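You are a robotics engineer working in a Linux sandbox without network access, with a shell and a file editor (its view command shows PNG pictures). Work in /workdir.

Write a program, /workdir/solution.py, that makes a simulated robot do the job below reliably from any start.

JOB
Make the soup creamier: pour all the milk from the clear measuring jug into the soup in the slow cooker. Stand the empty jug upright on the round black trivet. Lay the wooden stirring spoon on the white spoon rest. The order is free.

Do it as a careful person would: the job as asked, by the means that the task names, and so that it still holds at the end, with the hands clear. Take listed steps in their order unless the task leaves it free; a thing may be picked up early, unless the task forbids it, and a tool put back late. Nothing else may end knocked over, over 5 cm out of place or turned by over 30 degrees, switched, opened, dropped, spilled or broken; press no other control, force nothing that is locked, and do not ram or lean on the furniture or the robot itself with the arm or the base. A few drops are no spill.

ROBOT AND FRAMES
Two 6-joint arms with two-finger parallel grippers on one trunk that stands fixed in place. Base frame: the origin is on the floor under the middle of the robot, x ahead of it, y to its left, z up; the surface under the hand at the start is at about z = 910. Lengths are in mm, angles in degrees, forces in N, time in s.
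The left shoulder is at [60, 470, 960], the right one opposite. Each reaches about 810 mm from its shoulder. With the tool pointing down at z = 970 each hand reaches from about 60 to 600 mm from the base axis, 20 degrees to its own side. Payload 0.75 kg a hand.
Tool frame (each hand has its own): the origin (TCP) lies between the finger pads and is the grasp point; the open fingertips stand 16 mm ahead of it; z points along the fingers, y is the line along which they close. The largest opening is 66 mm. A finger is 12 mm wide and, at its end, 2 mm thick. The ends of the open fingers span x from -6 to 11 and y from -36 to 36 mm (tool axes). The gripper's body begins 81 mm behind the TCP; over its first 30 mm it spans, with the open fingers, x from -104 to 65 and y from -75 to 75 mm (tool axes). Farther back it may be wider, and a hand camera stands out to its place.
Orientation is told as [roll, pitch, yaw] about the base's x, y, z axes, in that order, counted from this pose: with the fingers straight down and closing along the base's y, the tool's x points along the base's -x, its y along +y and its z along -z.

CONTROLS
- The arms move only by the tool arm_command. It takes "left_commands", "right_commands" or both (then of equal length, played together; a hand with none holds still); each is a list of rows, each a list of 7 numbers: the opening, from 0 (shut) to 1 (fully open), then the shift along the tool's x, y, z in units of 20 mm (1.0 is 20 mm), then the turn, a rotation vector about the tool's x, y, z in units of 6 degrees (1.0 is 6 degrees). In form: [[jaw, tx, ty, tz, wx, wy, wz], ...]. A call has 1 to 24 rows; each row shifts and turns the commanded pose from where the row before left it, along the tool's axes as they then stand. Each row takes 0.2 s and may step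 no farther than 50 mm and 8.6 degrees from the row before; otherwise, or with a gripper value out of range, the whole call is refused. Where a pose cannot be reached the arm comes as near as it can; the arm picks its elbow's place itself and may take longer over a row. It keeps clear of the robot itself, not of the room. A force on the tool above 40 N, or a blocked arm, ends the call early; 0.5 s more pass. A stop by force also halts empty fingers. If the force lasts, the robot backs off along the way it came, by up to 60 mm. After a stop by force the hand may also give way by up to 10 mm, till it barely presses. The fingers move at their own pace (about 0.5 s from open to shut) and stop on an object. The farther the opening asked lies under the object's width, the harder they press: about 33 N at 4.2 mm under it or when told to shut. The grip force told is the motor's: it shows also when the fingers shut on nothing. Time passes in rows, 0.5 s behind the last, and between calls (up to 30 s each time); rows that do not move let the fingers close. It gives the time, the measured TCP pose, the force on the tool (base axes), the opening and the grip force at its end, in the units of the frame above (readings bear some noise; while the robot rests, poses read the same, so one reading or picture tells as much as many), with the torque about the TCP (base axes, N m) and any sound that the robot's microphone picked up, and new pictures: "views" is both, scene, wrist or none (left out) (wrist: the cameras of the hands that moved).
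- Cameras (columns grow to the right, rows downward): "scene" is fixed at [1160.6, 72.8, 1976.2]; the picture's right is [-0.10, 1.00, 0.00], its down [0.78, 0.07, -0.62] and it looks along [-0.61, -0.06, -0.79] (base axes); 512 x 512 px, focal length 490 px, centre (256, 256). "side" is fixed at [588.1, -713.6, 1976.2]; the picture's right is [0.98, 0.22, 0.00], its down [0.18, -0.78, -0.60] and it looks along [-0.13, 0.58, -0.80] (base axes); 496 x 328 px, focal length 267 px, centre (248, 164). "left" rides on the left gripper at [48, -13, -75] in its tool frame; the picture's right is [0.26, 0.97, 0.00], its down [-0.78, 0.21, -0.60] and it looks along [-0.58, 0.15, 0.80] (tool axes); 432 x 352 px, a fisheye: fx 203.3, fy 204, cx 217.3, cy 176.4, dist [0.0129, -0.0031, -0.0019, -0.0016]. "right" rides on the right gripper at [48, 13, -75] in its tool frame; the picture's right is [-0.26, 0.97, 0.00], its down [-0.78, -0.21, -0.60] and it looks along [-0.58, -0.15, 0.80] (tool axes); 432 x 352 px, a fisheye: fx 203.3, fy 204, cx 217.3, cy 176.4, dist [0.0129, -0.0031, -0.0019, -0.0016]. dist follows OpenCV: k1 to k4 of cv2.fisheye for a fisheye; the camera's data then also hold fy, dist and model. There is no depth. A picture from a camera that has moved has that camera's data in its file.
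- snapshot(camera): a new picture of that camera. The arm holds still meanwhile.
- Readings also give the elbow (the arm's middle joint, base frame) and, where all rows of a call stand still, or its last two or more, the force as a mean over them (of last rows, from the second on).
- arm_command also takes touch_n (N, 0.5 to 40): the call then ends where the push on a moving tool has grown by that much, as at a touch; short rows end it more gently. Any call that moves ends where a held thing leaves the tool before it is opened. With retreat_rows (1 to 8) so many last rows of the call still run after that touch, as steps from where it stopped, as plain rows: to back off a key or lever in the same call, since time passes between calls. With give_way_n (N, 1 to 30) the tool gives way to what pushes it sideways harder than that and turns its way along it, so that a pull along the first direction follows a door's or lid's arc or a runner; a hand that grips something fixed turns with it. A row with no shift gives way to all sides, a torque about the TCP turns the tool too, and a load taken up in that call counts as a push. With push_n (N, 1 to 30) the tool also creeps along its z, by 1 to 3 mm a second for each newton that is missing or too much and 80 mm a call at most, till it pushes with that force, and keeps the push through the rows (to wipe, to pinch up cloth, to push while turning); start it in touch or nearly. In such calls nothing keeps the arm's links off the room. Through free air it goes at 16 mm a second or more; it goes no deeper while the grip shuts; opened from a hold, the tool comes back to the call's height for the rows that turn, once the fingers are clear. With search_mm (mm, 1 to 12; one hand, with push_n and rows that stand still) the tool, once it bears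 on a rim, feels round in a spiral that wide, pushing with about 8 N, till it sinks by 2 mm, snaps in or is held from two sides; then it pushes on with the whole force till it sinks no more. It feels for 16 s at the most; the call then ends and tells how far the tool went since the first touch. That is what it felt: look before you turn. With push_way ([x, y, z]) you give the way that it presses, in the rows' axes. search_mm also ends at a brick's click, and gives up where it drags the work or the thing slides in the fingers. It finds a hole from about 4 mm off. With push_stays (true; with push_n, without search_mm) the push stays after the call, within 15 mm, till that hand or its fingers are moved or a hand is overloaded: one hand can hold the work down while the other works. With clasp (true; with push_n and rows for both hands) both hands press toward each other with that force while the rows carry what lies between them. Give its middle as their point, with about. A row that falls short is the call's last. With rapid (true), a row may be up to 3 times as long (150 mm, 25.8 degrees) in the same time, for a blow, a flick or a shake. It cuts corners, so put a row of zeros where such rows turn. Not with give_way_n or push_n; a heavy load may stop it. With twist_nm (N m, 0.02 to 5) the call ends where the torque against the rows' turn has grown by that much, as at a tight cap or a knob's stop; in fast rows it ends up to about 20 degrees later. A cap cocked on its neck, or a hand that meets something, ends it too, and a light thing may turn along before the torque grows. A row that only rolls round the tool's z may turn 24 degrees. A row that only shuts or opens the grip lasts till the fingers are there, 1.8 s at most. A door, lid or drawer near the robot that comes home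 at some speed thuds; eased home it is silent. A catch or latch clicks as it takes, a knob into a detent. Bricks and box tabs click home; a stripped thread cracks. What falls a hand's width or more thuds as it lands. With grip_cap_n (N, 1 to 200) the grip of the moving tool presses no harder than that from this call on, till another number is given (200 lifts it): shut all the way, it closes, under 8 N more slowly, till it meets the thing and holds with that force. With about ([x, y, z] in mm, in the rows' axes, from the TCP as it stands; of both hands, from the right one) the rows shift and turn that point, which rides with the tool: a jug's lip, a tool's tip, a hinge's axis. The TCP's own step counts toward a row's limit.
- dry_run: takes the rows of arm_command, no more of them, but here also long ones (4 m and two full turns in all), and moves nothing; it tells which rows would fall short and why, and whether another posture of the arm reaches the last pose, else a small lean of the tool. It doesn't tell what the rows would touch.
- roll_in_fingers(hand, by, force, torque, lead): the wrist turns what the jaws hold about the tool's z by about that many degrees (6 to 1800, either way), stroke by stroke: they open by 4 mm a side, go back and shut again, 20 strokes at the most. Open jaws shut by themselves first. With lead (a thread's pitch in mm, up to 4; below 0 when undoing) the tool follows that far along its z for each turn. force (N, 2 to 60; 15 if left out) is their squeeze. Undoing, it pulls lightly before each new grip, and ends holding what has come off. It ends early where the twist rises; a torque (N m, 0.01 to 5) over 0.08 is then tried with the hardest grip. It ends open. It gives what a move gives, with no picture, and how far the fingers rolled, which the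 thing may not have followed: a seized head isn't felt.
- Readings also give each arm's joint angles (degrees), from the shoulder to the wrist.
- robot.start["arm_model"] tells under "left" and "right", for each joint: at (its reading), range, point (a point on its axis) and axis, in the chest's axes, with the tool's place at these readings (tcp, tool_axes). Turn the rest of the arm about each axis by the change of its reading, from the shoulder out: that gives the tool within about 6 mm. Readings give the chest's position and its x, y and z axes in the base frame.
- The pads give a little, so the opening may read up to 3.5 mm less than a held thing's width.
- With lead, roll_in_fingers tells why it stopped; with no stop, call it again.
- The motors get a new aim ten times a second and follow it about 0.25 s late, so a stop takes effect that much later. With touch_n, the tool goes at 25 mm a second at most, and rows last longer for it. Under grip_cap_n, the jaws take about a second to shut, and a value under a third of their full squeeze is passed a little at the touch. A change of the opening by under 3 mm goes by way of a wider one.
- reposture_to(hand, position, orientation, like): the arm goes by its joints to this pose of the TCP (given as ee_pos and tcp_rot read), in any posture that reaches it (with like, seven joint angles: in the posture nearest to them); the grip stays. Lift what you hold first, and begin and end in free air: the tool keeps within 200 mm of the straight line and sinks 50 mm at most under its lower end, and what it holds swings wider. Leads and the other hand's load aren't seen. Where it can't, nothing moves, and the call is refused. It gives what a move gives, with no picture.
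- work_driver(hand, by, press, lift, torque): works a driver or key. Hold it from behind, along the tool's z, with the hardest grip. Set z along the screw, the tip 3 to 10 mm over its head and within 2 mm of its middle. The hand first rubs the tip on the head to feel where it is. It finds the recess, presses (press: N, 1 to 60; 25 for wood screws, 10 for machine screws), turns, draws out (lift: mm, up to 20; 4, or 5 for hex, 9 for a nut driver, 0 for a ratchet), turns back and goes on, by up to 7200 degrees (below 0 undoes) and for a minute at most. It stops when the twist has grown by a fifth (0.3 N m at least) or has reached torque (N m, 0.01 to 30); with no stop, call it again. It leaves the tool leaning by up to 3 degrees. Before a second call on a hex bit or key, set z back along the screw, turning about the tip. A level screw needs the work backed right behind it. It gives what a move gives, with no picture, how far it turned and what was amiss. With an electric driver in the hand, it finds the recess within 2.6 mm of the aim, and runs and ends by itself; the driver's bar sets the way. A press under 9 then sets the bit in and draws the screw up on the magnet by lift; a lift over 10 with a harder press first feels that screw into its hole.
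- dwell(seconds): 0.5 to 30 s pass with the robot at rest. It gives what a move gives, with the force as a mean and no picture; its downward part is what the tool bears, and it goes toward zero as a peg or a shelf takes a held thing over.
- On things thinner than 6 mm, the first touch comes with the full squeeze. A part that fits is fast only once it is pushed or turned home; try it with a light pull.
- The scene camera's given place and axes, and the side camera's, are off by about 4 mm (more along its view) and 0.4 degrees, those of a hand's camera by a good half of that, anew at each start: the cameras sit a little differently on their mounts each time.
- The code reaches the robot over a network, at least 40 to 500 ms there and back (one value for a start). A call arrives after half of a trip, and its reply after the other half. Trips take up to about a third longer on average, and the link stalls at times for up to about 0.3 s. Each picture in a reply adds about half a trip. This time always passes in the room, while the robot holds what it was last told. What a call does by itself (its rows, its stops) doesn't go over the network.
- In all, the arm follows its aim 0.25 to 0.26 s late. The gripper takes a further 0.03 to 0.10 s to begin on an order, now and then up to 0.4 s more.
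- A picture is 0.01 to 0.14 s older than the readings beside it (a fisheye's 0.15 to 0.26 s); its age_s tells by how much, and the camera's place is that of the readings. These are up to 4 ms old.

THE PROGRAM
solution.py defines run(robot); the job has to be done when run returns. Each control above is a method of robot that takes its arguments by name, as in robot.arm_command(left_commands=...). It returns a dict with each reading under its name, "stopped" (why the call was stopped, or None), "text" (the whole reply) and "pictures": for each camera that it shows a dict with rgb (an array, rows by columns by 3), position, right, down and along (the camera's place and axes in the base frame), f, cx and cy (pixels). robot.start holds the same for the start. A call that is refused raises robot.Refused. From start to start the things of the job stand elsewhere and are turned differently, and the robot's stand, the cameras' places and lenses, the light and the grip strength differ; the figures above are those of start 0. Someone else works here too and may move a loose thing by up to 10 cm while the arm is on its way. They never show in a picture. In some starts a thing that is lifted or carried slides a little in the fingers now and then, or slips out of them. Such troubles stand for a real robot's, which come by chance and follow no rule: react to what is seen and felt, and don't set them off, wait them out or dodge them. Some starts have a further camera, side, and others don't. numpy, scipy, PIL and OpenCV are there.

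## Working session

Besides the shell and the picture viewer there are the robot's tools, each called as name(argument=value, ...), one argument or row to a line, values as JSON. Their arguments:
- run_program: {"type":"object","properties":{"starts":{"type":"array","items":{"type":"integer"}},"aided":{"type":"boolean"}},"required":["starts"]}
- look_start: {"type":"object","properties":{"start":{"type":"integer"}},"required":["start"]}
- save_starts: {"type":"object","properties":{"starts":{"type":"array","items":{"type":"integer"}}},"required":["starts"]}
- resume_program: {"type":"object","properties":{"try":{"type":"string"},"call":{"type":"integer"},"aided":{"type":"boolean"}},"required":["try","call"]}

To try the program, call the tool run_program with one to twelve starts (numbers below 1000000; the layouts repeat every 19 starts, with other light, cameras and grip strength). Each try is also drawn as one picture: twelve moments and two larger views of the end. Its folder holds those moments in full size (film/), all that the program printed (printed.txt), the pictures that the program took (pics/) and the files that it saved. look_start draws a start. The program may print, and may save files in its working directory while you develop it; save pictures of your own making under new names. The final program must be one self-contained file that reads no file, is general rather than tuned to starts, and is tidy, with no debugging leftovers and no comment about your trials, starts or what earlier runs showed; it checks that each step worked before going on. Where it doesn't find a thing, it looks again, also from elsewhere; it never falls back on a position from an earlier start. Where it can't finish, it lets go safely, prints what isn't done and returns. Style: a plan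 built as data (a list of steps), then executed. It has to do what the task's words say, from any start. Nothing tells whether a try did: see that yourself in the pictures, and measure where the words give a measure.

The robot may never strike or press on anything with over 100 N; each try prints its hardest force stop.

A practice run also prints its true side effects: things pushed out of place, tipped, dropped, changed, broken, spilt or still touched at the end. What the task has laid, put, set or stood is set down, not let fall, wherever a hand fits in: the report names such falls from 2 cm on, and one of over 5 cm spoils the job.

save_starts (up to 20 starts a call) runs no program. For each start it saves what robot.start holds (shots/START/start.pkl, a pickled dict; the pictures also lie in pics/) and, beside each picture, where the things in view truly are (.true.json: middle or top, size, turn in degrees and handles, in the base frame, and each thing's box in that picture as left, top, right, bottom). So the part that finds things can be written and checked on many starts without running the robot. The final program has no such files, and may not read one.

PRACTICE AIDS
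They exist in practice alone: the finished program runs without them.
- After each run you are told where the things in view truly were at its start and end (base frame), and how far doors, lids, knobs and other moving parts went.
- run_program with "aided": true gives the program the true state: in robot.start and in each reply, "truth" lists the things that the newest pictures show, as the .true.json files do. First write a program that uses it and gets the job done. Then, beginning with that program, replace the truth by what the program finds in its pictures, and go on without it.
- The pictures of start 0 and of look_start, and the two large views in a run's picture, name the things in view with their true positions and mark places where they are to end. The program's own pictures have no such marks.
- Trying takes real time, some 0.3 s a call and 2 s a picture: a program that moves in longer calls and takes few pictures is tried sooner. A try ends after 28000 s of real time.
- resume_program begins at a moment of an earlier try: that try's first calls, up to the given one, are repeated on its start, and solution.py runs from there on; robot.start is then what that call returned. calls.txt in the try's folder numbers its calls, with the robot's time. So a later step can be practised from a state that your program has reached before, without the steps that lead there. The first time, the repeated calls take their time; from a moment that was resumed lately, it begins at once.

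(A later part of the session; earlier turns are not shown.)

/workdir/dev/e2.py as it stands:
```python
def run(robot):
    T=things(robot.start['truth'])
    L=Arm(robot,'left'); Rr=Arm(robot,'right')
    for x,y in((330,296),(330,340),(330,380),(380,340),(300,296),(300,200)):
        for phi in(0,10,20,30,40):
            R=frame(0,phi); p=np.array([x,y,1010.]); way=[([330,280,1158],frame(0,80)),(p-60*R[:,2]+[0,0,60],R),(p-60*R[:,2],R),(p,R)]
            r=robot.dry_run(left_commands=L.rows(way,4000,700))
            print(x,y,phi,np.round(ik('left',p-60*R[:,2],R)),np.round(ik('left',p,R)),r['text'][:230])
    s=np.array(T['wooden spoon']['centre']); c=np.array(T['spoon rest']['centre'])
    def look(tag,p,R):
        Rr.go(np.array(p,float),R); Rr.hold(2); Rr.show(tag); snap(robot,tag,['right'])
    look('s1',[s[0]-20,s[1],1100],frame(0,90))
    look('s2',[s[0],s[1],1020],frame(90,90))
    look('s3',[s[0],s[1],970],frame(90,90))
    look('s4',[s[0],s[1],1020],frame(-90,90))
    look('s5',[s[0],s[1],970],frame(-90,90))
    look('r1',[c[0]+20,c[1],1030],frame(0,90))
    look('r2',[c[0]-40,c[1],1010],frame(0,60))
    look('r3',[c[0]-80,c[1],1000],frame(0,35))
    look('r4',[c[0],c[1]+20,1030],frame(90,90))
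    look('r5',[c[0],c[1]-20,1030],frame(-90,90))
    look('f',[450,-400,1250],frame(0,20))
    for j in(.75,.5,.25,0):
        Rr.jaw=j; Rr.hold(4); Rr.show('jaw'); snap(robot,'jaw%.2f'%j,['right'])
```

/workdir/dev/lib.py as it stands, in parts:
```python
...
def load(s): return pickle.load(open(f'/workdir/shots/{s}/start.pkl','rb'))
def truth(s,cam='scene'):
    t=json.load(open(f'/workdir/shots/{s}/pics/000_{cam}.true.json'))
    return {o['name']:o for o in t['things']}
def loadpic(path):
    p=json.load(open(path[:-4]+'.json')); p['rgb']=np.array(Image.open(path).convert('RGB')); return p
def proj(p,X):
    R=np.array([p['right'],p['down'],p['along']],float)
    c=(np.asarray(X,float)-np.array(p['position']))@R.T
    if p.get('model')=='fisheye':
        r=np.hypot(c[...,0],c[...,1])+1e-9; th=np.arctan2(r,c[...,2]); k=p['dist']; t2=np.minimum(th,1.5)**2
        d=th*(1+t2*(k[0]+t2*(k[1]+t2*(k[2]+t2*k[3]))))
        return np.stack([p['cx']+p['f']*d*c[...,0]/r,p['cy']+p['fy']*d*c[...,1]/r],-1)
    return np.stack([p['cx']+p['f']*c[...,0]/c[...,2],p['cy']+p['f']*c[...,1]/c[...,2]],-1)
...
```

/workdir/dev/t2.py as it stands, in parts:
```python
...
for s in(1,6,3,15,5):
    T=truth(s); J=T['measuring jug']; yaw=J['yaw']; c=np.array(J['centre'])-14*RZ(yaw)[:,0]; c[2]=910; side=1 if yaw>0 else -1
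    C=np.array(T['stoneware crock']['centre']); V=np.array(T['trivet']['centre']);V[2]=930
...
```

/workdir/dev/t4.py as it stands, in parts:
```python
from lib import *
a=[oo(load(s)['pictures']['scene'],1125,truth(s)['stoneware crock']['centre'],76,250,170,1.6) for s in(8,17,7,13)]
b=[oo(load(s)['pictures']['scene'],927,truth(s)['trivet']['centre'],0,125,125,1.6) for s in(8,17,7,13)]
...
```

View /workdir/dev/c.png

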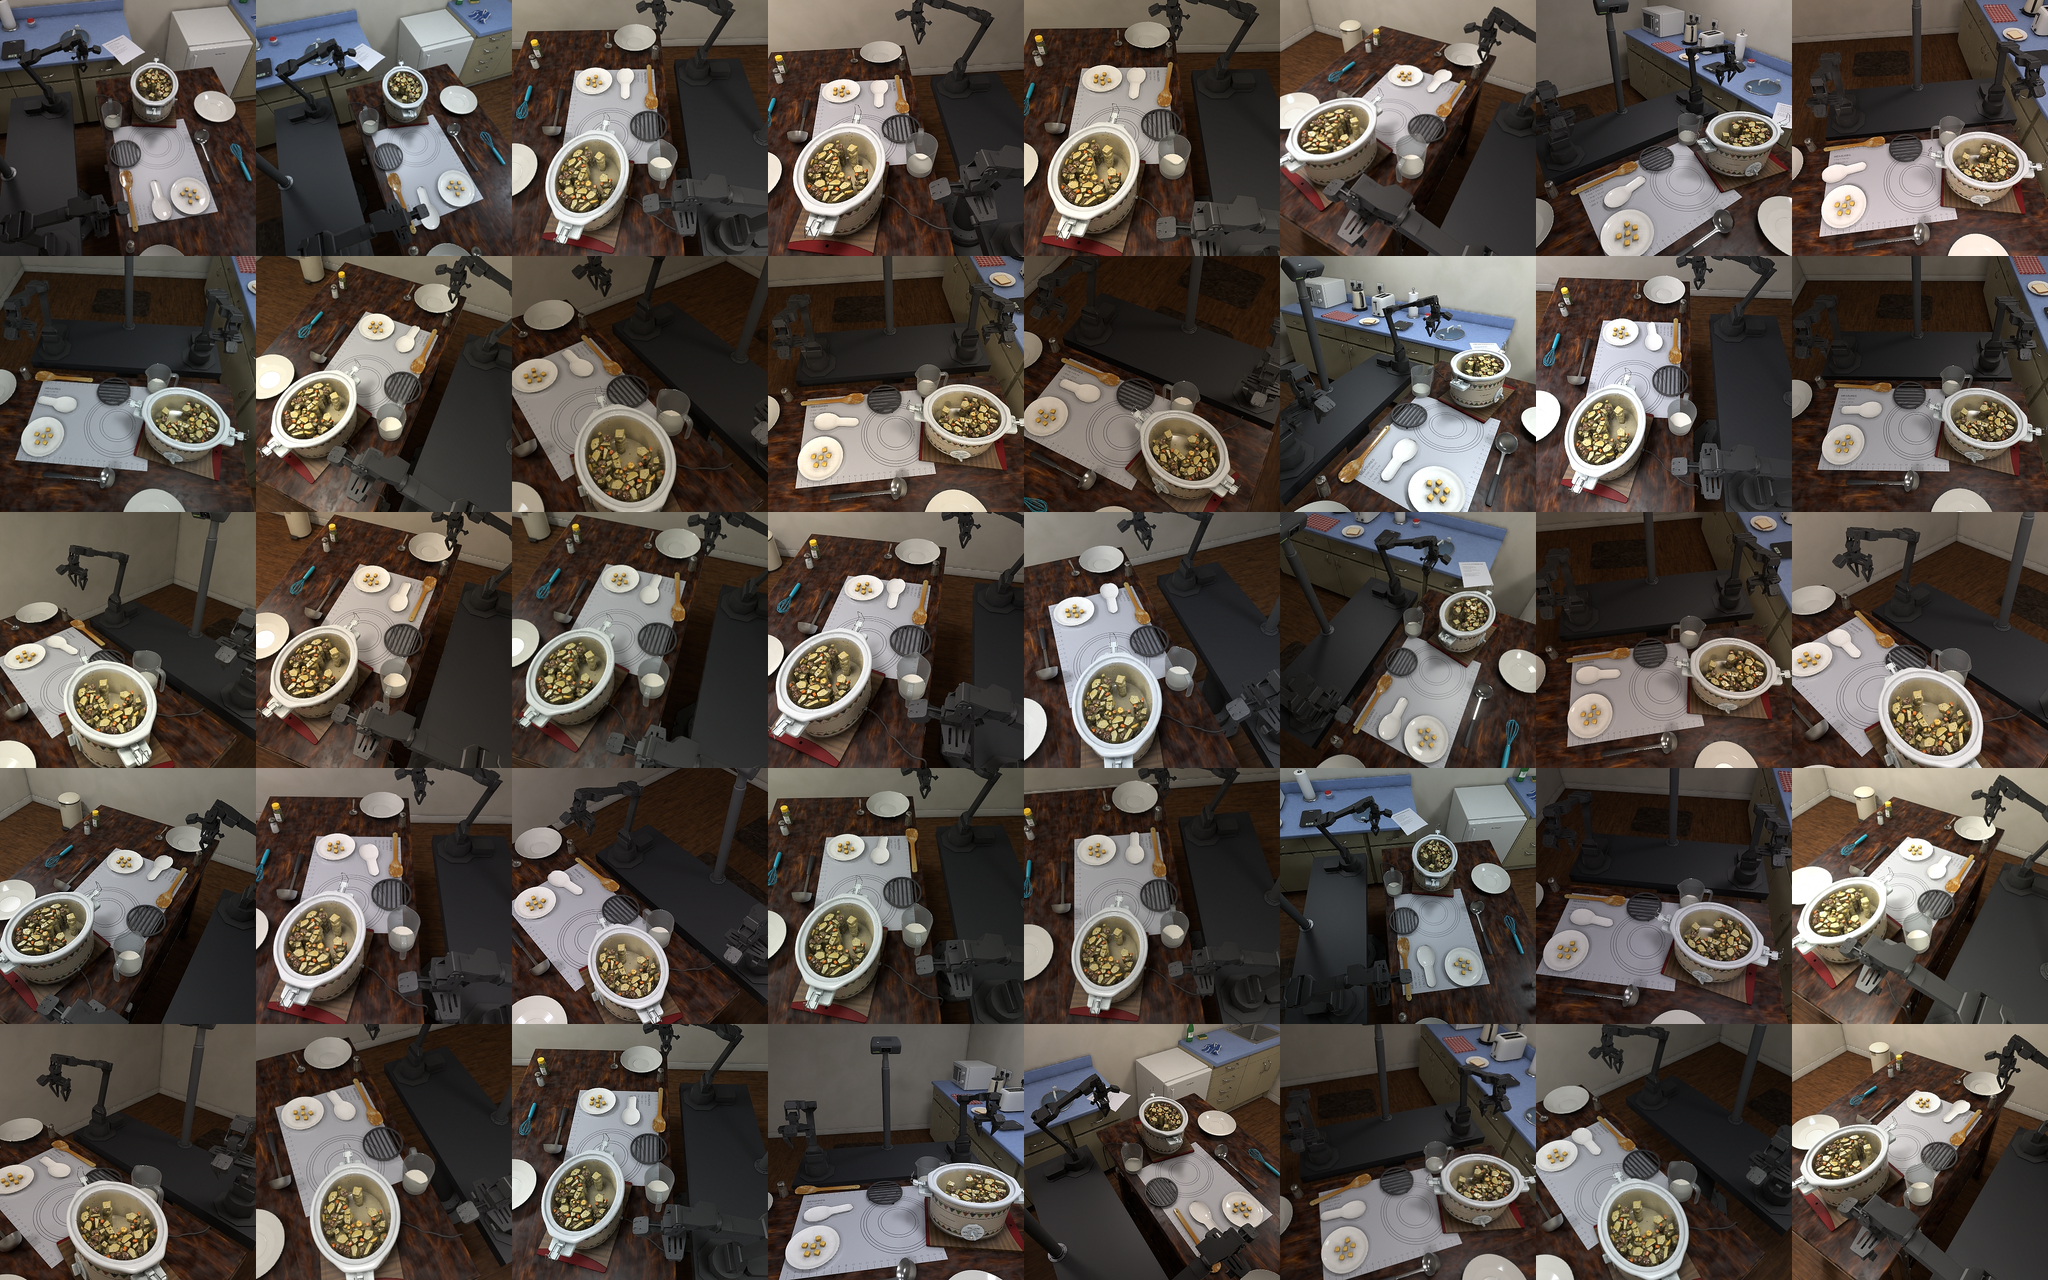

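```bash
mkdir -p /workdir/src; cd /workdir/src; cat > a_geom.py <<'E'
from dataclasses import dataclass
from functools import cached_property
from typing import Callable

import cv2
import numpy as np
from scipy.spatial.transform import Rotation

TABLE = 910.0


# ---------------------------------------------------------------- poses (4 x 4; mm, degrees)

def shift(x=0.0, y=0.0, z=0.0):
    pose = np.eye(4)
    pose[:3, 3] = x, y, z
    return pose


def turn(x=0.0, y=0.0, z=0.0):
    """The pose that a rotation vector gives."""
    pose = np.eye(4)
    pose[:3, :3] = cv2.Rodrigues(np.radians([x, y, z]))[0]
    return pose


def place(pose):
    return pose[:3, 3]


def yaw_of(pose):
    return heading(pose[:3, 0])


def tilt_of(pose):
    return np.degrees(np.arccos(np.clip(pose[2, 2], -1, 1)))


def heading(vector):
    return np.degrees(np.arctan2(vector[1], vector[0]))


def wrap(angle):
    return (angle + 180) % 360 - 180


def carry(pose, points):
    return np.asarray(points, float) @ pose[:3, :3].T + pose[:3, 3]


def inverse(pose):
    return np.linalg.inv(pose)


def rotation_vector(matrix):
    return Rotation.from_matrix(matrix[:3, :3]).as_rotvec(degrees=True)


def nudged(pose, change):
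    """The pose shifted by change[:3] and turned about its own origin by change[3:], in base axes."""
    return shift(*(place(pose) + change[:3])) @ turn(*change[3:]) @ shift(*-place(pose)) @ pose


def difference(pose, start):
    """The change that nudges start into pose."""
    return np.r_[place(pose) - place(start), rotation_vector(pose[:3, :3] @ start[:3, :3].T)]


def distance(a, b):
    return np.linalg.norm(place(a) - place(b))


def flat_distance(a, b):
    return np.linalg.norm(place(a)[:2] - place(b)[:2])


def pointing(yaw, dip):
    """Tool axes with the fingers heading at yaw and dipping below the level, the camera underneath."""
    return turn(z=yaw) @ turn(y=dip + 90)


E
cat > b_vision.py <<'E'
# ---------------------------------------------------------------- pictures

LENS_CIRCLE = 1.08      # radians from a fisheye's axis that hold picture
FINGER = np.array([(14, -3, 5), (5, -3, 5), (-19, 4, -60), (-14, 4, -75), (28, 4, -48), (29, 22, -47),
                   (29, 22, -60), (23, 25, -75), (-14, 25, -75)], float)


class View:
    """A picture with its camera, and which of its pixels show the room."""

    def __init__(self, picture, tool=None, opening=None):
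        self.lens = picture
        self.rgb = np.asarray(picture["rgb"], np.float32)
        self.eye = np.asarray(picture["position"], float)
        self.axes = np.array([picture["right"], picture["down"], picture["along"]], float)
        self.on_hand = tool is not None
        self.shown = np.zeros(self.rgb.shape[:2], np.float32)
        self.shown[3:-3, 3:-3] = 1
        if self.on_hand:
            rows, columns = np.indices(self.shown.shape)
            self.shown[np.hypot(columns - picture["cx"], rows - picture["cy"]) > LENS_CIRCLE * picture["f"]] = 0
            for side in (-1, 1):
                self.hide(carry(tool, (FINGER + (0, opening / 2, 0)) * (1, side, 1)))

    def project(self, points):
        x, y, z = np.moveaxis((points - self.eye) @ self.axes.T, -1, 0)
        lens = self.lens
        if lens.get("model") == "fisheye":
            radius = np.hypot(x, y) + 1e-9
            angle = np.arctan2(radius, z)
            scale = angle * np.polyval([*lens["dist"][::-1], 1], np.minimum(angle, 1.4) ** 2) / radius
        else:
            scale = 1 / np.maximum(z, 1)
        return np.stack([lens["cx"] + lens["f"] * scale * x, lens["cy"] + lens.get("fy", lens["f"]) * scale * y], -1)

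    def hide(self, corners):
        """Rule out the pixels that a convex body covers."""
        hull = cv2.convexHull(np.int32(np.round(self.project(corners))))
        cv2.fillConvexPoly(self.shown, hull, 0)
        cv2.polylines(self.shown, [hull], True, 0, 7)

    @cached_property
    def smooth(self):
        return cv2.GaussianBlur(self.rgb, (0, 0), 0.7)

    @cached_property
    def edges(self):
        return edge_directions(self.smooth, self.white) * self.shown[..., None]

    @cached_property
    def white(self):
        """The colour of white things on the table in this picture."""
        rgb, shown = self.from_above(TABLE, TABLE_AREA, 10.0)
        pixels = rgb[shown > 0.5] if (shown > 0.5).sum() > 200 else self.rgb.reshape(-1, 3)
        level = pixels.min(1)
        return np.maximum(pixels[level >= np.percentile(level, 92)].mean(0), 100)

    def from_above(self, height, area, pitch):
        """The picture laid flat on a level plane; rows run along y and columns along x."""
        x, y = np.meshgrid(np.arange(area[0], area[1], pitch), np.arange(area[2], area[3], pitch))
        pixels = self.project(np.stack([x, y, np.full_like(x, height)], -1))
        return sample(self.smooth, pixels), sample(self.shown, pixels)


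def sample(image, pixels):
    return cv2.remap(image, np.ascontiguousarray(pixels, np.float32), None, cv2.INTER_LINEAR)


def edge_directions(rgb, white):
    """Per pixel, the direction across its edge as a doubled angle, of length 1 where the edge is clear."""
    dx, dy = (cv2.Sobel(rgb, -1, *order, scale=1 / 8) for order in ((1, 0), (0, 1)))
    xx, yy, xy = (cv2.GaussianBlur(part.mean(2), (0, 0), 0.7) for part in (dx * dx, dy * dy, dx * dy))
    faint = float(0.012 * white.mean()) ** 2
    return np.dstack([xx - yy, 2 * xy]) / (xx + yy + faint)[..., None]


def doubled(normals):
    x, y = normals[..., 0], normals[..., 1]
    return np.stack([x * x - y * y, 2 * x * y], -1)


def unit(vectors):
    return vectors / (np.linalg.norm(vectors, axis=-1, keepdims=True) + 1e-9)


def across(tangents):
    return unit(tangents[..., ::-1] * (1, -1))


# ---------------------------------------------------------------- the shapes of the things

TABLE_AREA = (150.0, 950.0, -800.0, 620.0)

JUG_HEIGHT, JUG_FOOT, JUG_MOUTH, SPOUT, MILK_LEVEL = 145.0, 50.0, 60.0, 12.0, 28.0
HANDLE_THICKNESS, HANDLE_WIDTH = 10.0, 21.0
HANDLE_LINE = [(93, 33), (96.3, 114), (95, 121), (91, 128), (85, 132), (77, 133.5), (62, 133.5)]
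CROCK_HEIGHT, CROCK_OPENING, CROCK_OUTSIDE = 217.0, (139.0, 108.0), (172.0, 140.0)
TRIVET_HEIGHT, TRIVET_RADIUS = 19.0, 90.0
SPOON_PROFILE = [(-164.5, 2), (-160, 8), (-153, 12.8), (-143, 13.6), (-36, 11.2), (24, 9.9), (51, 10.3), (60, 14.2),
                 (73, 21.5), (85, 27), (102, 31.6), (121, 33.5), (138, 32.2), (153, 27.3), (160, 19), (164.5, 7)]
REST_PROFILE = [(-109, 6), (-103.5, 17), (-91, 22.7), (-17, 24), (-1.5, 35.5), (16, 43.5), (44, 47.5), (70, 44.5),
                (88, 36), (100, 25), (109, 10)]


@dataclass(frozen=True)
class Shape:
    """How a thing looks, in its own frame: origin on the table, x along the thing."""
    name: str
    outline: Callable       # the eye's place -> the lines that show as edges
    level_lines: list       # those of them that are level and the same from everywhere
    patch: list             # level rings that bound a part of known colour
    colour: Callable        # white-balanced pixels -> how well each fits that colour, 0 to 1
    yaws: range


def oval(a, b, z, count=48):
    angles = np.linspace(0, 2 * np.pi, count + 1)
    return np.c_[a * np.cos(angles), b * np.sin(angles), np.full(count + 1, z)]


def evenly(line, step):
    line = np.asarray(line, float)
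    length = np.r_[0, np.cumsum(np.linalg.norm(np.diff(line, axis=0), axis=1))]
    marks = np.linspace(0, length[-1], max(3, int(length[-1] / step) + 1))
    return np.stack([np.interp(marks, length, column) for column in line.T], -1)


def mirrored(profile, z):
    half = np.c_[profile, np.full(len(profile), z)]
    return evenly(np.vstack([half, half[::-1] * (1, -1, 1), half[:1]]), 7)


def ramp(value, zero, one):
    return np.clip((value - zero) / (one - zero), 0, 1)


def saturation(rgb):
    return 1 - rgb.min(-1) / (rgb.max(-1) + 0.02)


def white_glaze(rgb):
    return ramp(rgb.min(-1), 0.5, 0.75) * ramp(saturation(rgb), 0.35, 0.2)


def milk_white(rgb):
    return ramp(rgb.min(-1), 0.2, 0.35) * ramp(saturation(rgb), 0.4, 0.25)


def cast_iron(rgb):
    return ramp(rgb.max(-1), 0.75, 0.5) * ramp(saturation(rgb), 0.5, 0.3)


def light_wood(rgb):
    return ramp(rgb[..., 1], 0.22, 0.36) * ramp(1 - rgb[..., 2] / (rgb[..., 0] + 0.02), 0.15, 0.35)


def jug_rim():
    rim = oval(1, 1, JUG_HEIGHT, 60)
    from_spout = np.arctan2(rim[:, 1], -rim[:, 0])
    rim[:, :2] *= (JUG_MOUTH + SPOUT * np.exp(-(from_spout / 0.3) ** 2))[:, None]
    return rim


RIM = jug_rim()
MILK = oval(JUG_FOOT - 0.6, JUG_FOOT - 0.6, MILK_LEVEL, 52)
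HANDLE = evenly([(x, 0, z) for x, z in HANDLE_LINE], 4.5)


def handle_outline(eye):
    tangent = unit(np.gradient(HANDLE, axis=0))
    out = unit(np.cross(tangent, HANDLE - eye))
    edge = out * HANDLE_THICKNESS / 2
    edge[:, 1] += np.tanh(5 * out[:, 1]) * (HANDLE_WIDTH - HANDLE_THICKNESS) / 2
    return [HANDLE + edge, HANDLE - edge]


def empty_jug_outline(eye):
    taper = (JUG_MOUTH - JUG_FOOT) / JUG_HEIGHT
    half = np.arccos(np.clip((JUG_FOOT + taper * eye[2]) / (np.hypot(*eye[:2]) + 1e-9), -1, 0.99))
    facing = np.radians(heading(eye)) + half * np.linspace(-1, 1, 21)
    lines = [RIM, np.c_[JUG_FOOT * np.cos(facing), JUG_FOOT * np.sin(facing), np.ones(21)]]
    heights = np.linspace(6, 105, 15)
    for angle in facing[[0, -1]]:
        radii = JUG_FOOT + taper * heights
        lines.append(np.c_[radii * np.cos(angle), radii * np.sin(angle), heights])
    return lines + handle_outline(eye)


def flat_shape(name, lines, patch, colour, yaws):
    return Shape(name, lambda eye: lines, lines, patch, colour, yaws)


JUG = Shape("measuring jug", lambda eye: empty_jug_outline(eye) + [MILK],
            [oval(JUG_MOUTH, JUG_MOUTH, JUG_HEIGHT), MILK], [oval(42, 42, MILK_LEVEL)], milk_white, range(1))
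CROCK = flat_shape("slow cooker", [oval(*CROCK_OPENING, CROCK_HEIGHT - 9, 72), oval(*CROCK_OUTSIDE, CROCK_HEIGHT - 6, 72)],
                   [oval(166, 134, CROCK_HEIGHT - 6), oval(146, 115, CROCK_HEIGHT - 6)], white_glaze, range(0, 180, 6))
TRIVET = flat_shape("trivet", [oval(89, 89, TRIVET_HEIGHT - 3, 72)],
                    [oval(88, 88, TRIVET_HEIGHT - 3), oval(78, 78, TRIVET_HEIGHT - 3)], cast_iron, range(1))
SPOON = flat_shape("wooden spoon", [mirrored(SPOON_PROFILE, 6)], [mirrored(SPOON_PROFILE, 6)], light_wood, range(0, 360, 3))
REST = flat_shape("spoon rest", [mirrored(REST_PROFILE, 22)], [mirrored(REST_PROFILE, 22)], white_glaze, range(0, 360, 4))


# ---------------------------------------------------------------- finding a shape in a picture

@dataclass
class Sighting:
    pose: np.ndarray
    shown: float        # the share of the outline that lies in view
    matched: float      # the share of the whole outline that lies on edges of the picture
    colour: float

    @property
    def merit(self):
        return self.matched / max(self.shown, 0.6) * min(1.0, self.colour / 0.6)


def trace(view, outline, pose):
    """The outline's points in the thing's frame, and their pixels and normals in the picture."""
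    lines = outline(carry(inverse(pose), view.eye))
    points = np.vstack(lines)
    tangents = unit(np.vstack([np.gradient(line, axis=0) for line in lines]))
    pixels = view.project(carry(pose, points))
    return points, pixels, across(view.project(carry(pose, points + tangents)) - pixels)


def agreement(view, pixels, normals):
    """For each set of pixels, how well the picture's edges run along the outline."""
    return (sample(view.edges, pixels) * doubled(normals)).sum(-1).mean(-1)


def nearest_edges(view, pixels, normals, reach):
    """Along each normal, the offset of the likeliest edge and how clear it is (0 to 1)."""
    steps = np.arange(-reach - 1, reach + 1.01, 0.5)
    probes = pixels[:, None] + normals[:, None] * steps[:, None]
    beside = across(normals)[:, None] * 1.3
    profile = sum(sample(view.smooth, probes + side * beside) for side in (-1, 0, 1)) / 3
    slope = np.sqrt(((profile[:, 2:] - profile[:, :-2]) ** 2).mean(2))
    before, here, after = slope[:, :-2], slope[:, 1:-1], slope[:, 2:]
    steps, probes = steps[2:-2], probes[:, 2:-2]
    clear = ramp((sample(view.edges, probes) * doubled(normals)[:, None]).sum(-1), 0.05, 0.5)
    clear = clear * (here > before) * (here >= after)
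    rank = clear * here ** 0.4 * np.exp(-(steps / reach) ** 2)
    best = np.arange(len(pixels)), rank.argmax(1)
    peak = (after[best] - before[best]) / (2 * here[best] - before[best] - after[best] + 1e-6)
    return steps[best[1]] + 0.25 * np.clip(peak, -1, 1), clear[best]


def polish(view, shape, pose, prior, spread):
    """Pull the pose onto the picture's edges; it is held to the prior by the spread of its six parts."""
    probes = 0.1 * np.eye(6)
    for reach in (6, 5, 4, 3, 2.5, 2, 2):
        points, pixels, normals = trace(view, shape.outline, pose)
        offsets, clear = nearest_edges(view, pixels, normals, reach)
        slopes = np.stack([((view.project(carry(nudged(pose, probe), points)) - pixels) * normals).sum(1) / 0.1
                           for probe in probes], 1)
        astray, change, noise = difference(pose, prior), np.zeros(6), reach / 3
        for _ in range(4):
            weights = clear / (noise ** 2 + (offsets - slopes @ change) ** 2) / 2
            change = np.linalg.solve(slopes.T * weights @ slopes + np.diag(spread ** -2),
                                     slopes.T * weights @ offsets - astray / spread ** 2)
        pose = nudged(pose, change)
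    return judge(view, shape, pose)


def judge(view, shape, pose):
    _, pixels, normals = trace(view, shape.outline, pose)
    offsets, clear = nearest_edges(view, pixels, normals, 2.5)
    shown = sample(view.shown, pixels[None])[0]
    mask, half = patch_mask(shape, 0, 4.0)
    rows, columns = np.nonzero(mask)
    inside = np.c_[(columns - half) * 4.0, (rows - half) * 4.0, np.full(len(rows), shape.patch[0][0, 2])]
    spots = view.project(carry(pose, inside))[None]
    seen = sample(view.shown, spots)
    colour = (shape.colour(sample(view.smooth, spots) / view.white) * seen).sum() / (seen.sum() + 1)
    return Sighting(pose, shown.mean(), (clear * ramp(np.abs(offsets), 1.8, 0.8)).mean(), colour)


def patch_mask(shape, yaw, pitch):
    half = int(np.linalg.norm(shape.patch[0][:, :2], axis=1).max() / pitch) + 1
    mask = np.zeros((2 * half + 1,) * 2, np.float32)
    cv2.fillPoly(mask, [np.int32(np.round(carry(turn(z=yaw), ring)[:, :2] / pitch)) + half for ring in shape.patch], 1)
    return mask, half


def line_kernel(line, yaw, pitch):
    line = carry(turn(z=yaw), evenly(line, pitch))[:, :2]
    half = int(np.abs(line).max() / pitch) + 2
    kernel = np.zeros((2 * half + 1, 2 * half + 1, 2), np.float32)
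    columns, rows = (np.int32(np.round(line / pitch)) + half).T
    np.add.at(kernel, (rows, columns), doubled(across(np.gradient(line, axis=0))) / len(line))
    return kernel


def correlate(image, kernel):
    return cv2.filter2D(image, -1, kernel, borderType=cv2.BORDER_CONSTANT)


def candidates(view, shape, area, floor, count=4, pitch=3.5):
    """The level poses in the area at which the shape's level lines and colour fit best."""
    fields = []
    for line in shape.level_lines:
        rgb, shown = view.from_above(floor + line[0, 2], area, pitch)
        inside = cv2.erode(shown, np.ones((3, 3), np.uint8))
        fields.append(cv2.split(edge_directions(rgb, view.white) * inside[..., None]))
    rgb, shown = view.from_above(floor + shape.patch[0][0, 2], area, pitch)
    tint = np.float32(shape.colour(rgb / view.white) * shown + 0.5 * (1 - shown))
    scores = []
    for yaw in shape.yaws:
        fit = sum(correlate(part, kernel) for line, field in zip(shape.level_lines, fields)
                  for part, kernel in zip(field, cv2.split(line_kernel(line, yaw, pitch))))
        mask, _ = patch_mask(shape, yaw, pitch)
        scores.append(fit * correlate(tint, mask / mask.sum()))
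    score, which = np.max(scores, 0), np.argmax(scores, 0)
    for _ in range(count):
        row, column = np.unravel_index(score.argmax(), score.shape)
        yield shift(area[0] + column * pitch, area[2] + row * pitch, floor) @ turn(z=shape.yaws[which[row, column]])
        cv2.circle(score, (int(column), int(row)), int(25 / pitch), -1, -1)


def handle_turns(view, pose):
    """The jug's pose turned about its axis to the two yaws at which handle and spout fit best."""
    def outline(eye):
        return handle_outline(eye) + [RIM[22:39]]
    poses = [pose @ turn(z=yaw) for yaw in range(0, 360, 3)]
    traces = [trace(view, outline, turned) for turned in poses]
    score = agreement(view, np.array([t[1] for t in traces]), np.array([t[2] for t in traces]))
    first = score.argmax()
    score[np.abs(wrap(3 * (np.arange(len(poses)) - first))) < 20] = -1
    return [poses[first], poses[score.argmax()]]


def spread_of(view):
    """How far a level thing may seem out of place and tilted, given how well the camera's pose is known."""
    return np.array([30, 30, 10, 3, 3, 30.0] if view.on_hand else [30, 30, 4, 0.4, 0.4, 30.0])


def search(view, shape, area=TABLE_AREA, floor=TABLE):
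    """The best sighting of the shape standing anywhere in the area."""
    found, spread = [], spread_of(view)
    for pose in candidates(view, shape, area, floor):
        if shape is JUG:
            round_body = flat_shape(shape.name, shape.level_lines, shape.patch, shape.colour, shape.yaws)
            body = polish(view, round_body, pose, pose, spread).pose
            found += [polish(view, shape, turned, shift(*place(pose)) @ turn(z=yaw_of(turned)), spread)
                      for turned in handle_turns(view, body)]
        else:
            found.append(polish(view, shape, pose, pose, spread))
    return max(found, key=lambda sighting: sighting.merit)


def track(view, shape, guess, reach=(30, 30, 18), yaws=(0,), spread=None):
    """The best sighting of the shape near a guessed pose."""
    spread = spread_of(view) if spread is None else np.array(spread, float)
    moves = np.stack(np.meshgrid(*(np.arange(-r, r + 1, 3.0) for r in reach)), -1).reshape(-1, 3)
    tried = []
    for yaw in yaws:
        pose = guess @ turn(z=yaw)
        points, _, normals = trace(view, shape.outline, pose)
        score = agreement(view, view.project(carry(pose, points[::2]) + moves[:, None]), normals[::2])
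        for _ in range(3):
            move = moves[score.argmax()]
            tried.append((score.max(), shift(*move) @ pose))
            score[np.linalg.norm(moves - move, axis=1) < 10] = -1
    tried.sort(key=lambda entry: -entry[0])
    return max((polish(view, shape, pose, guess, spread) for _, pose in tried[:4]), key=lambda found: found.merit)


E
cd ../dev; cat > vis.py <<'E'
exec(open('/workdir/src/a_geom.py').read()+open('/workdir/src/b_vision.py').read())
from lib import load,truth,loadpic,Image,Rot,pickle,json
cv2.setNumThreads(1)
NAMES={'measuring jug':'measuring jug','slow cooker':'stoneware crock','trivet':'trivet','wooden spoon':'wooden spoon','spoon rest':'spoon rest'}
def truepose(T,shape):
    o=T[NAMES[shape.name]]; P=shift(o['centre'][0],o['centre'][1],TABLE)@turn(z=o['yaw'])
    return P@shift(x=-14) if shape is JUG else P
def toolof(p,hand):
    s=1 if hand=='right' else -1
    Rc=np.array([[-0.259*s,0.966,0],[-0.776,-0.208*s,-0.596],[-0.576,-0.154*s,0.803]]); Rw=np.array([p['right'],p['down'],p['along']])
    R=Rw.T@Rc; u,_,v=np.linalg.svd(R); T=np.eye(4); T[:3,:3]=u@v; T[:3,3]=np.array(p['position'])-T[:3,:3]@[48,13*s,-75]; return T
def overlay(view,items,S=2,r=None):
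    im=np.uint8(np.clip(view.rgb,0,255)); im=im.copy(); im[view.shown<.5]=im[view.shown<.5]*[0.6,0.6,1]
    im=cv2.resize(im,None,fx=S,fy=S,interpolation=cv2.INTER_CUBIC)
    for shape,pose in items:
        _,px,_=trace(view,shape.outline,pose)
        for a in (px+.5)*S-.5:
            if np.abs(a).max()<5000: cv2.circle(im,tuple(np.int32(a*8)),7,(255,0,0),-1,cv2.LINE_AA,3)
    if r:
        m=(((px.min(0)+px.max(0))/2)*S).astype(int); im=np.array(Image.fromarray(im).crop((m[0]-r,m[1]-r,m[0]+r,m[1]+r)))
    return im
def sheet(ims,cols,path='/workdir/dev/c.png'):
    h=max(i.shape[0] for i in ims); w=max(i.shape[1] for i in ims); W=np.zeros((h*((len(ims)+cols-1)//cols),w*cols,3),np.uint8)
    for k,i in enumerate(ims): W[(k//cols)*h:][:i.shape[0],(k%cols)*w:][:,:i.shape[1]]=i
    Image.fromarray(W).save(path)
def label(im,t): return cv2.putText(np.ascontiguousarray(im),t,(3,14),0,0.45,(255,255,0),1,cv2.LINE_AA)
E
cat > t5.py <<'E'
from vis import *
import time,sys
from multiprocessing import Pool
def one(s):
    d=load(s); T=truth(s); out=[]
    for cam in('scene','side'):
        v=View(d['pictures'][cam])
        for shape in(CROCK,JUG,TRIVET,SPOON,REST):
            t=time.time(); f=search(v,shape); P=truepose(T,shape)
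            dy=wrap(yaw_of(f.pose)-yaw_of(P)); dy=wrap(2*dy)/2 if shape is CROCK else 0 if shape is TRIVET else dy
            out.append((s,cam,shape.name,flat_distance(f.pose,P),dy,f.merit,f.shown,f.matched,f.colour,time.time()-t,f.pose))
            if shape is CROCK: v.hide(carry(f.pose,oval(*CROCK_OUTSIDE,CROCK_HEIGHT)))
    return out
if __name__=='__main__':
    R=sum(Pool(2).map(one,range(int(sys.argv[1]),int(sys.argv[2]))),[]); pickle.dump(R,open('t5.pkl','wb'))
    for n in NAMES:
        A=[r for r in R if r[2]==n]; G=[r for r in A if r[3]<22 and abs(r[4])<12]; g=np.array([r[3:10] for r in G])
        print(n,len(G),'/',len(A),'err med/max',np.median(g[:,0]).round(1),g[:,0].max().round(1),'yaw',np.abs(g[:,1]).max().round(1),'merit pct',np.percentile(g[:,2],[0,5,25,50]).round(2),'colour',np.percentile(g[:,5],[0,5,50]).round(2),'t',g[:,6].mean().round(2))
        for r in A:
            if not(r[3]<22 and abs(r[4])<12): print('   BAD',r[:2],np.round(r[3:9],2))
E
export OMP_NUM_THREADS=1; time python3 t5.py 0 20
```

```text
measuring jug 29 / 40 err med/max 5.6 15.3 yaw 2.6 merit pct [0.63 0.71 0.81 0.84] colour [0.96 0.99 1.  ] t 0.77
   BAD (2, 'scene') [  8.46 -88.13   0.96   0.74   0.71   1.  ]
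   BAD (5, 'scene') [10.08 99.95  0.98  0.63  0.62  1.  ]
   BAD (6, 'side') [  7.8  -82.97   1.06   0.59   0.64   1.  ]
   BAD (10, 'scene') [ 4.7627e+02 -1.7536e+02  4.3000e-01  1.0000e+00  4.3000e-01  1.0000e+00]
   BAD (10, 'side') [   3.91 -123.21    0.79    1.      0.79    1.  ]
   BAD (11, 'side') [  2.1  143.03   0.83   1.     0.83   1.  ]
   BAD (12, 'side') [  7.23 153.34   0.8    1.     0.8    1.  ]
   BAD (13, 'scene') [ 326.41 -139.61    0.49    0.76    0.37    1.  ]
   BAD (14, 'side') [  0.88 -72.89   1.14   0.61   0.69   1.  ]
   BAD (16, 'side') [  2.41 116.1    0.64   1.     0.64   1.  ]
   BAD (17, 'side') [ 17.23 158.79   0.78   1.     0.78   1.  ]
slow cooker 40 / 40 err med/max 7.9 13.3 yaw 2.2 merit pct [0.67 0.71 0.76 0.85] colour [0.89 0.97 1.  ] t 4.46
trivet 40 / 40 err med/max 6.4 16.6 yaw 0.0 merit pct [0.82 0.82 0.89 0.94] colour [0.87 0.93 0.97] t 0.21
wooden spoon 39 / 40 err med/max 6.2 20.2 yaw 1.8 merit pct [0.54 0.81 0.86 0.88] colour [0.47 0.8  0.96] t 9.86
   BAD (15, 'scene') [24.55  0.51  0.88  1.    0.88  0.97]
spoon rest 38 / 40 err med/max 6.7 19.9 yaw 5.1 merit pct [0.85 0.87 0.9  0.93] colour [0.92 0.94 0.97] t 8.04
   BAD (6, 'scene') [24.46 -0.17  0.93  1.    0.93  0.95]
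   BAD (14, 'scene') [28.21 -0.16  0.88  1.    0.88  0.96]
real	8m34.954s
user	14m49.377s
sys	0m31.926s
```

```bash
cd /workdir/src; python3 - <<'E'
s=open('b_vision.py').read()
s=s.replace("""        return edge_directions(self.smooth, self.white) * self.shown[..., None]
""","""        return edge_directions(self.smooth, self.white)

    def edge_along(self, pixels, normals):
        \"\"\"At each pixel, how well an edge with that normal shows, from -1 to 1.\"\"\"
        return (sample(self.edges, pixels) * doubled(normals)).sum(-1) * sample(self.shown, pixels)
""")
s=s.replace('''def agreement(view, pixels, normals):
    """For each set of pixels, how well the picture's edges run along the outline."""
    return (sample(view.edges, pixels) * doubled(normals)).sum(-1).mean(-1)


''','')
s=s.replace("clear = ramp((sample(view.edges, probes) * doubled(normals)[:, None]).sum(-1), 0.05, 0.5)\n    clear = clear * (here > before) * (here >= after)","clear = ramp(view.edge_along(probes, normals[:, None]), 0.05, 0.5) * (here > before) * (here >= after)")
s=s.replace("agreement(view, np.array([t[1] for t in traces]), np.array([t[2] for t in traces]))","view.edge_along(np.array([t[1] for t in traces]), np.array([t[2] for t in traces])).mean(1)")
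s=s.replace("agreement(view, view.project(carry(pose, points[::2]) + moves[:, None]), normals[::2])","view.edge_along(view.project(carry(pose, points[::2]) + moves[:, None]), normals[::2]).mean(1)")
a=s.index("def correlate("); b=s.index("    score, which = np.max")
s=s[:a]+'''def candidates(view, shape, area, floor, count=4, pitch=4.0):
    """The level poses in the area at which the shape's level lines and colour fit best."""
    rgb, shown = view.from_above(floor + shape.patch[0][0, 2], area, pitch)
    size = [fft.next_fast_len(int(n + 180 / pitch), True) for n in shown.shape]
    tint = fft.rfft2(np.float32((shape.colour(rgb / view.white) - 0.5) * shown), size)
    fields = []
    for line in shape.level_lines:
        rgb, shown = view.from_above(floor + line[0, 2], area, pitch)
        inside = cv2.erode(shown, np.ones((3, 3), np.uint8))
        fields += [fft.rfft2(part * inside, size) for part in cv2.split(edge_directions(rgb, view.white))]

    def correlate(spectra, kernels):
        product = 0
        for spectrum, kernel in zip(spectra, kernels):
            padded = np.zeros(size, np.float32)
            span = np.arange(len(kernel)) - len(kernel) // 2
            padded[np.ix_(-span, -span)] = kernel
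            product = product + spectrum * fft.rfft2(padded)
        return fft.irfft2(product, size)[:shown.shape[0], :shown.shape[1]]

    scores = []
    for yaw in shape.yaws:
        lines = [part for line in shape.level_lines for part in cv2.split(line_kernel(line, yaw, pitch))]
        mask, _ = patch_mask(shape, yaw, pitch)
        scores.append(correlate(fields, lines) * (0.5 + correlate([tint], [mask / mask.sum()])))
'''+s[b:]
open('b_vision.py','w').write(s)
s=open('a_geom.py').read()
s=s.replace("from scipy.spatial","from scipy import fft\nfrom scipy.spatial")
open('a_geom.py','w').write(s)
E
cd ../dev; export OMP_NUM_THREADS=1; time python3 t5.py 0 20
cat > t6.py <<'E'
from vis import *
import time
o=[]
for n in(10,13,15,17,28,32):
    p=loadpic(f'../runs/002_start0/pics/{n:03d}_left.png'); v=View(p,toolof(p,'left'),66); G=truepose(truth(0),JUG)
    t=time.time(); f=track(v,JUG,G); print(n,difference(f.pose,G).round(1),round(f.merit,2),round(f.shown,2),round(f.colour,2),round(time.time()-t,2))
    o.append(overlay(v,[(JUG,f.pose)],1.4))
sheet(o,3)
E
python3 t6.py
```

```text
measuring jug 33 / 40 err med/max 6.3 15.2 yaw 2.7 merit pct [0.63 0.72 0.81 0.84] colour [0.96 0.99 1.  ] t 0.75
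   BAD (10, 'scene') [ 4.7632e+02 -1.7540e+02  4.4000e-01  1.0000e+00  4.4000e-01  1.0000e+00]
   BAD (10, 'side') [  3.91 -14.84   0.79   1.     0.79   1.  ]
   BAD (11, 'side') [  2.05 143.03   0.83   1.     0.83   1.  ]
   BAD (12, 'side') [  7.23 153.34   0.8    1.     0.8    1.  ]
   BAD (13, 'scene') [ 323.11 -151.59    0.45    1.      0.45    1.  ]
   BAD (16, 'side') [  2.45 116.01   0.64   1.     0.64   1.  ]
   BAD (17, 'side') [ 17.22 158.77   0.78   1.     0.78   1.  ]
slow cooker 40 / 40 err med/max 7.9 13.4 yaw 2.2 merit pct [0.67 0.7  0.76 0.85] colour [0.89 0.97 1.  ] t 0.51
trivet 40 / 40 err med/max 6.4 16.6 yaw 0.0 merit pct [0.82 0.83 0.9  0.93] colour [0.87 0.93 0.98] t 0.13
wooden spoon 40 / 40 err med/max 6.0 20.3 yaw 1.8 merit pct [0.54 0.76 0.86 0.88] colour [0.47 0.81 0.96] t 1.13
spoon rest 39 / 40 err med/max 7.2 19.6 yaw 2.6 merit pct [0.8  0.87 0.9  0.93] colour [0.94 0.95 0.98] t 0.69
   BAD (6, 'scene') [24.05 -0.17  0.93  1.    0.93  0.95]
10 [ 6.6 -1.9  4.9 -0.  -1.5  0. ] 0.8 0.95 1.0 0.25
13 [ 3.1 -0.7  5.6  0.3 -1.8 -0.7] 0.91 0.87 1.0 0.22
15 [-5.2 -7.4  8.3  0.2 -1.4 -0.8] 0.83 0.82 1.0 0.24
17 [ -9.8 -14.8   5.9  -0.   -0.7  -2.1] 0.78 0.56 1.0 0.21
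28 [-11.6 -17.3   4.5  -0.1  -0.6  -2.9] 0.76 0.76 1.0 0.21
32 [-6.1 -2.9  4.6  0.7 -1.4 -0.9] 0.81 0.84 1.0 0.37
real	1m10.484s
user	1m53.162s
sys	0m12.560s
```

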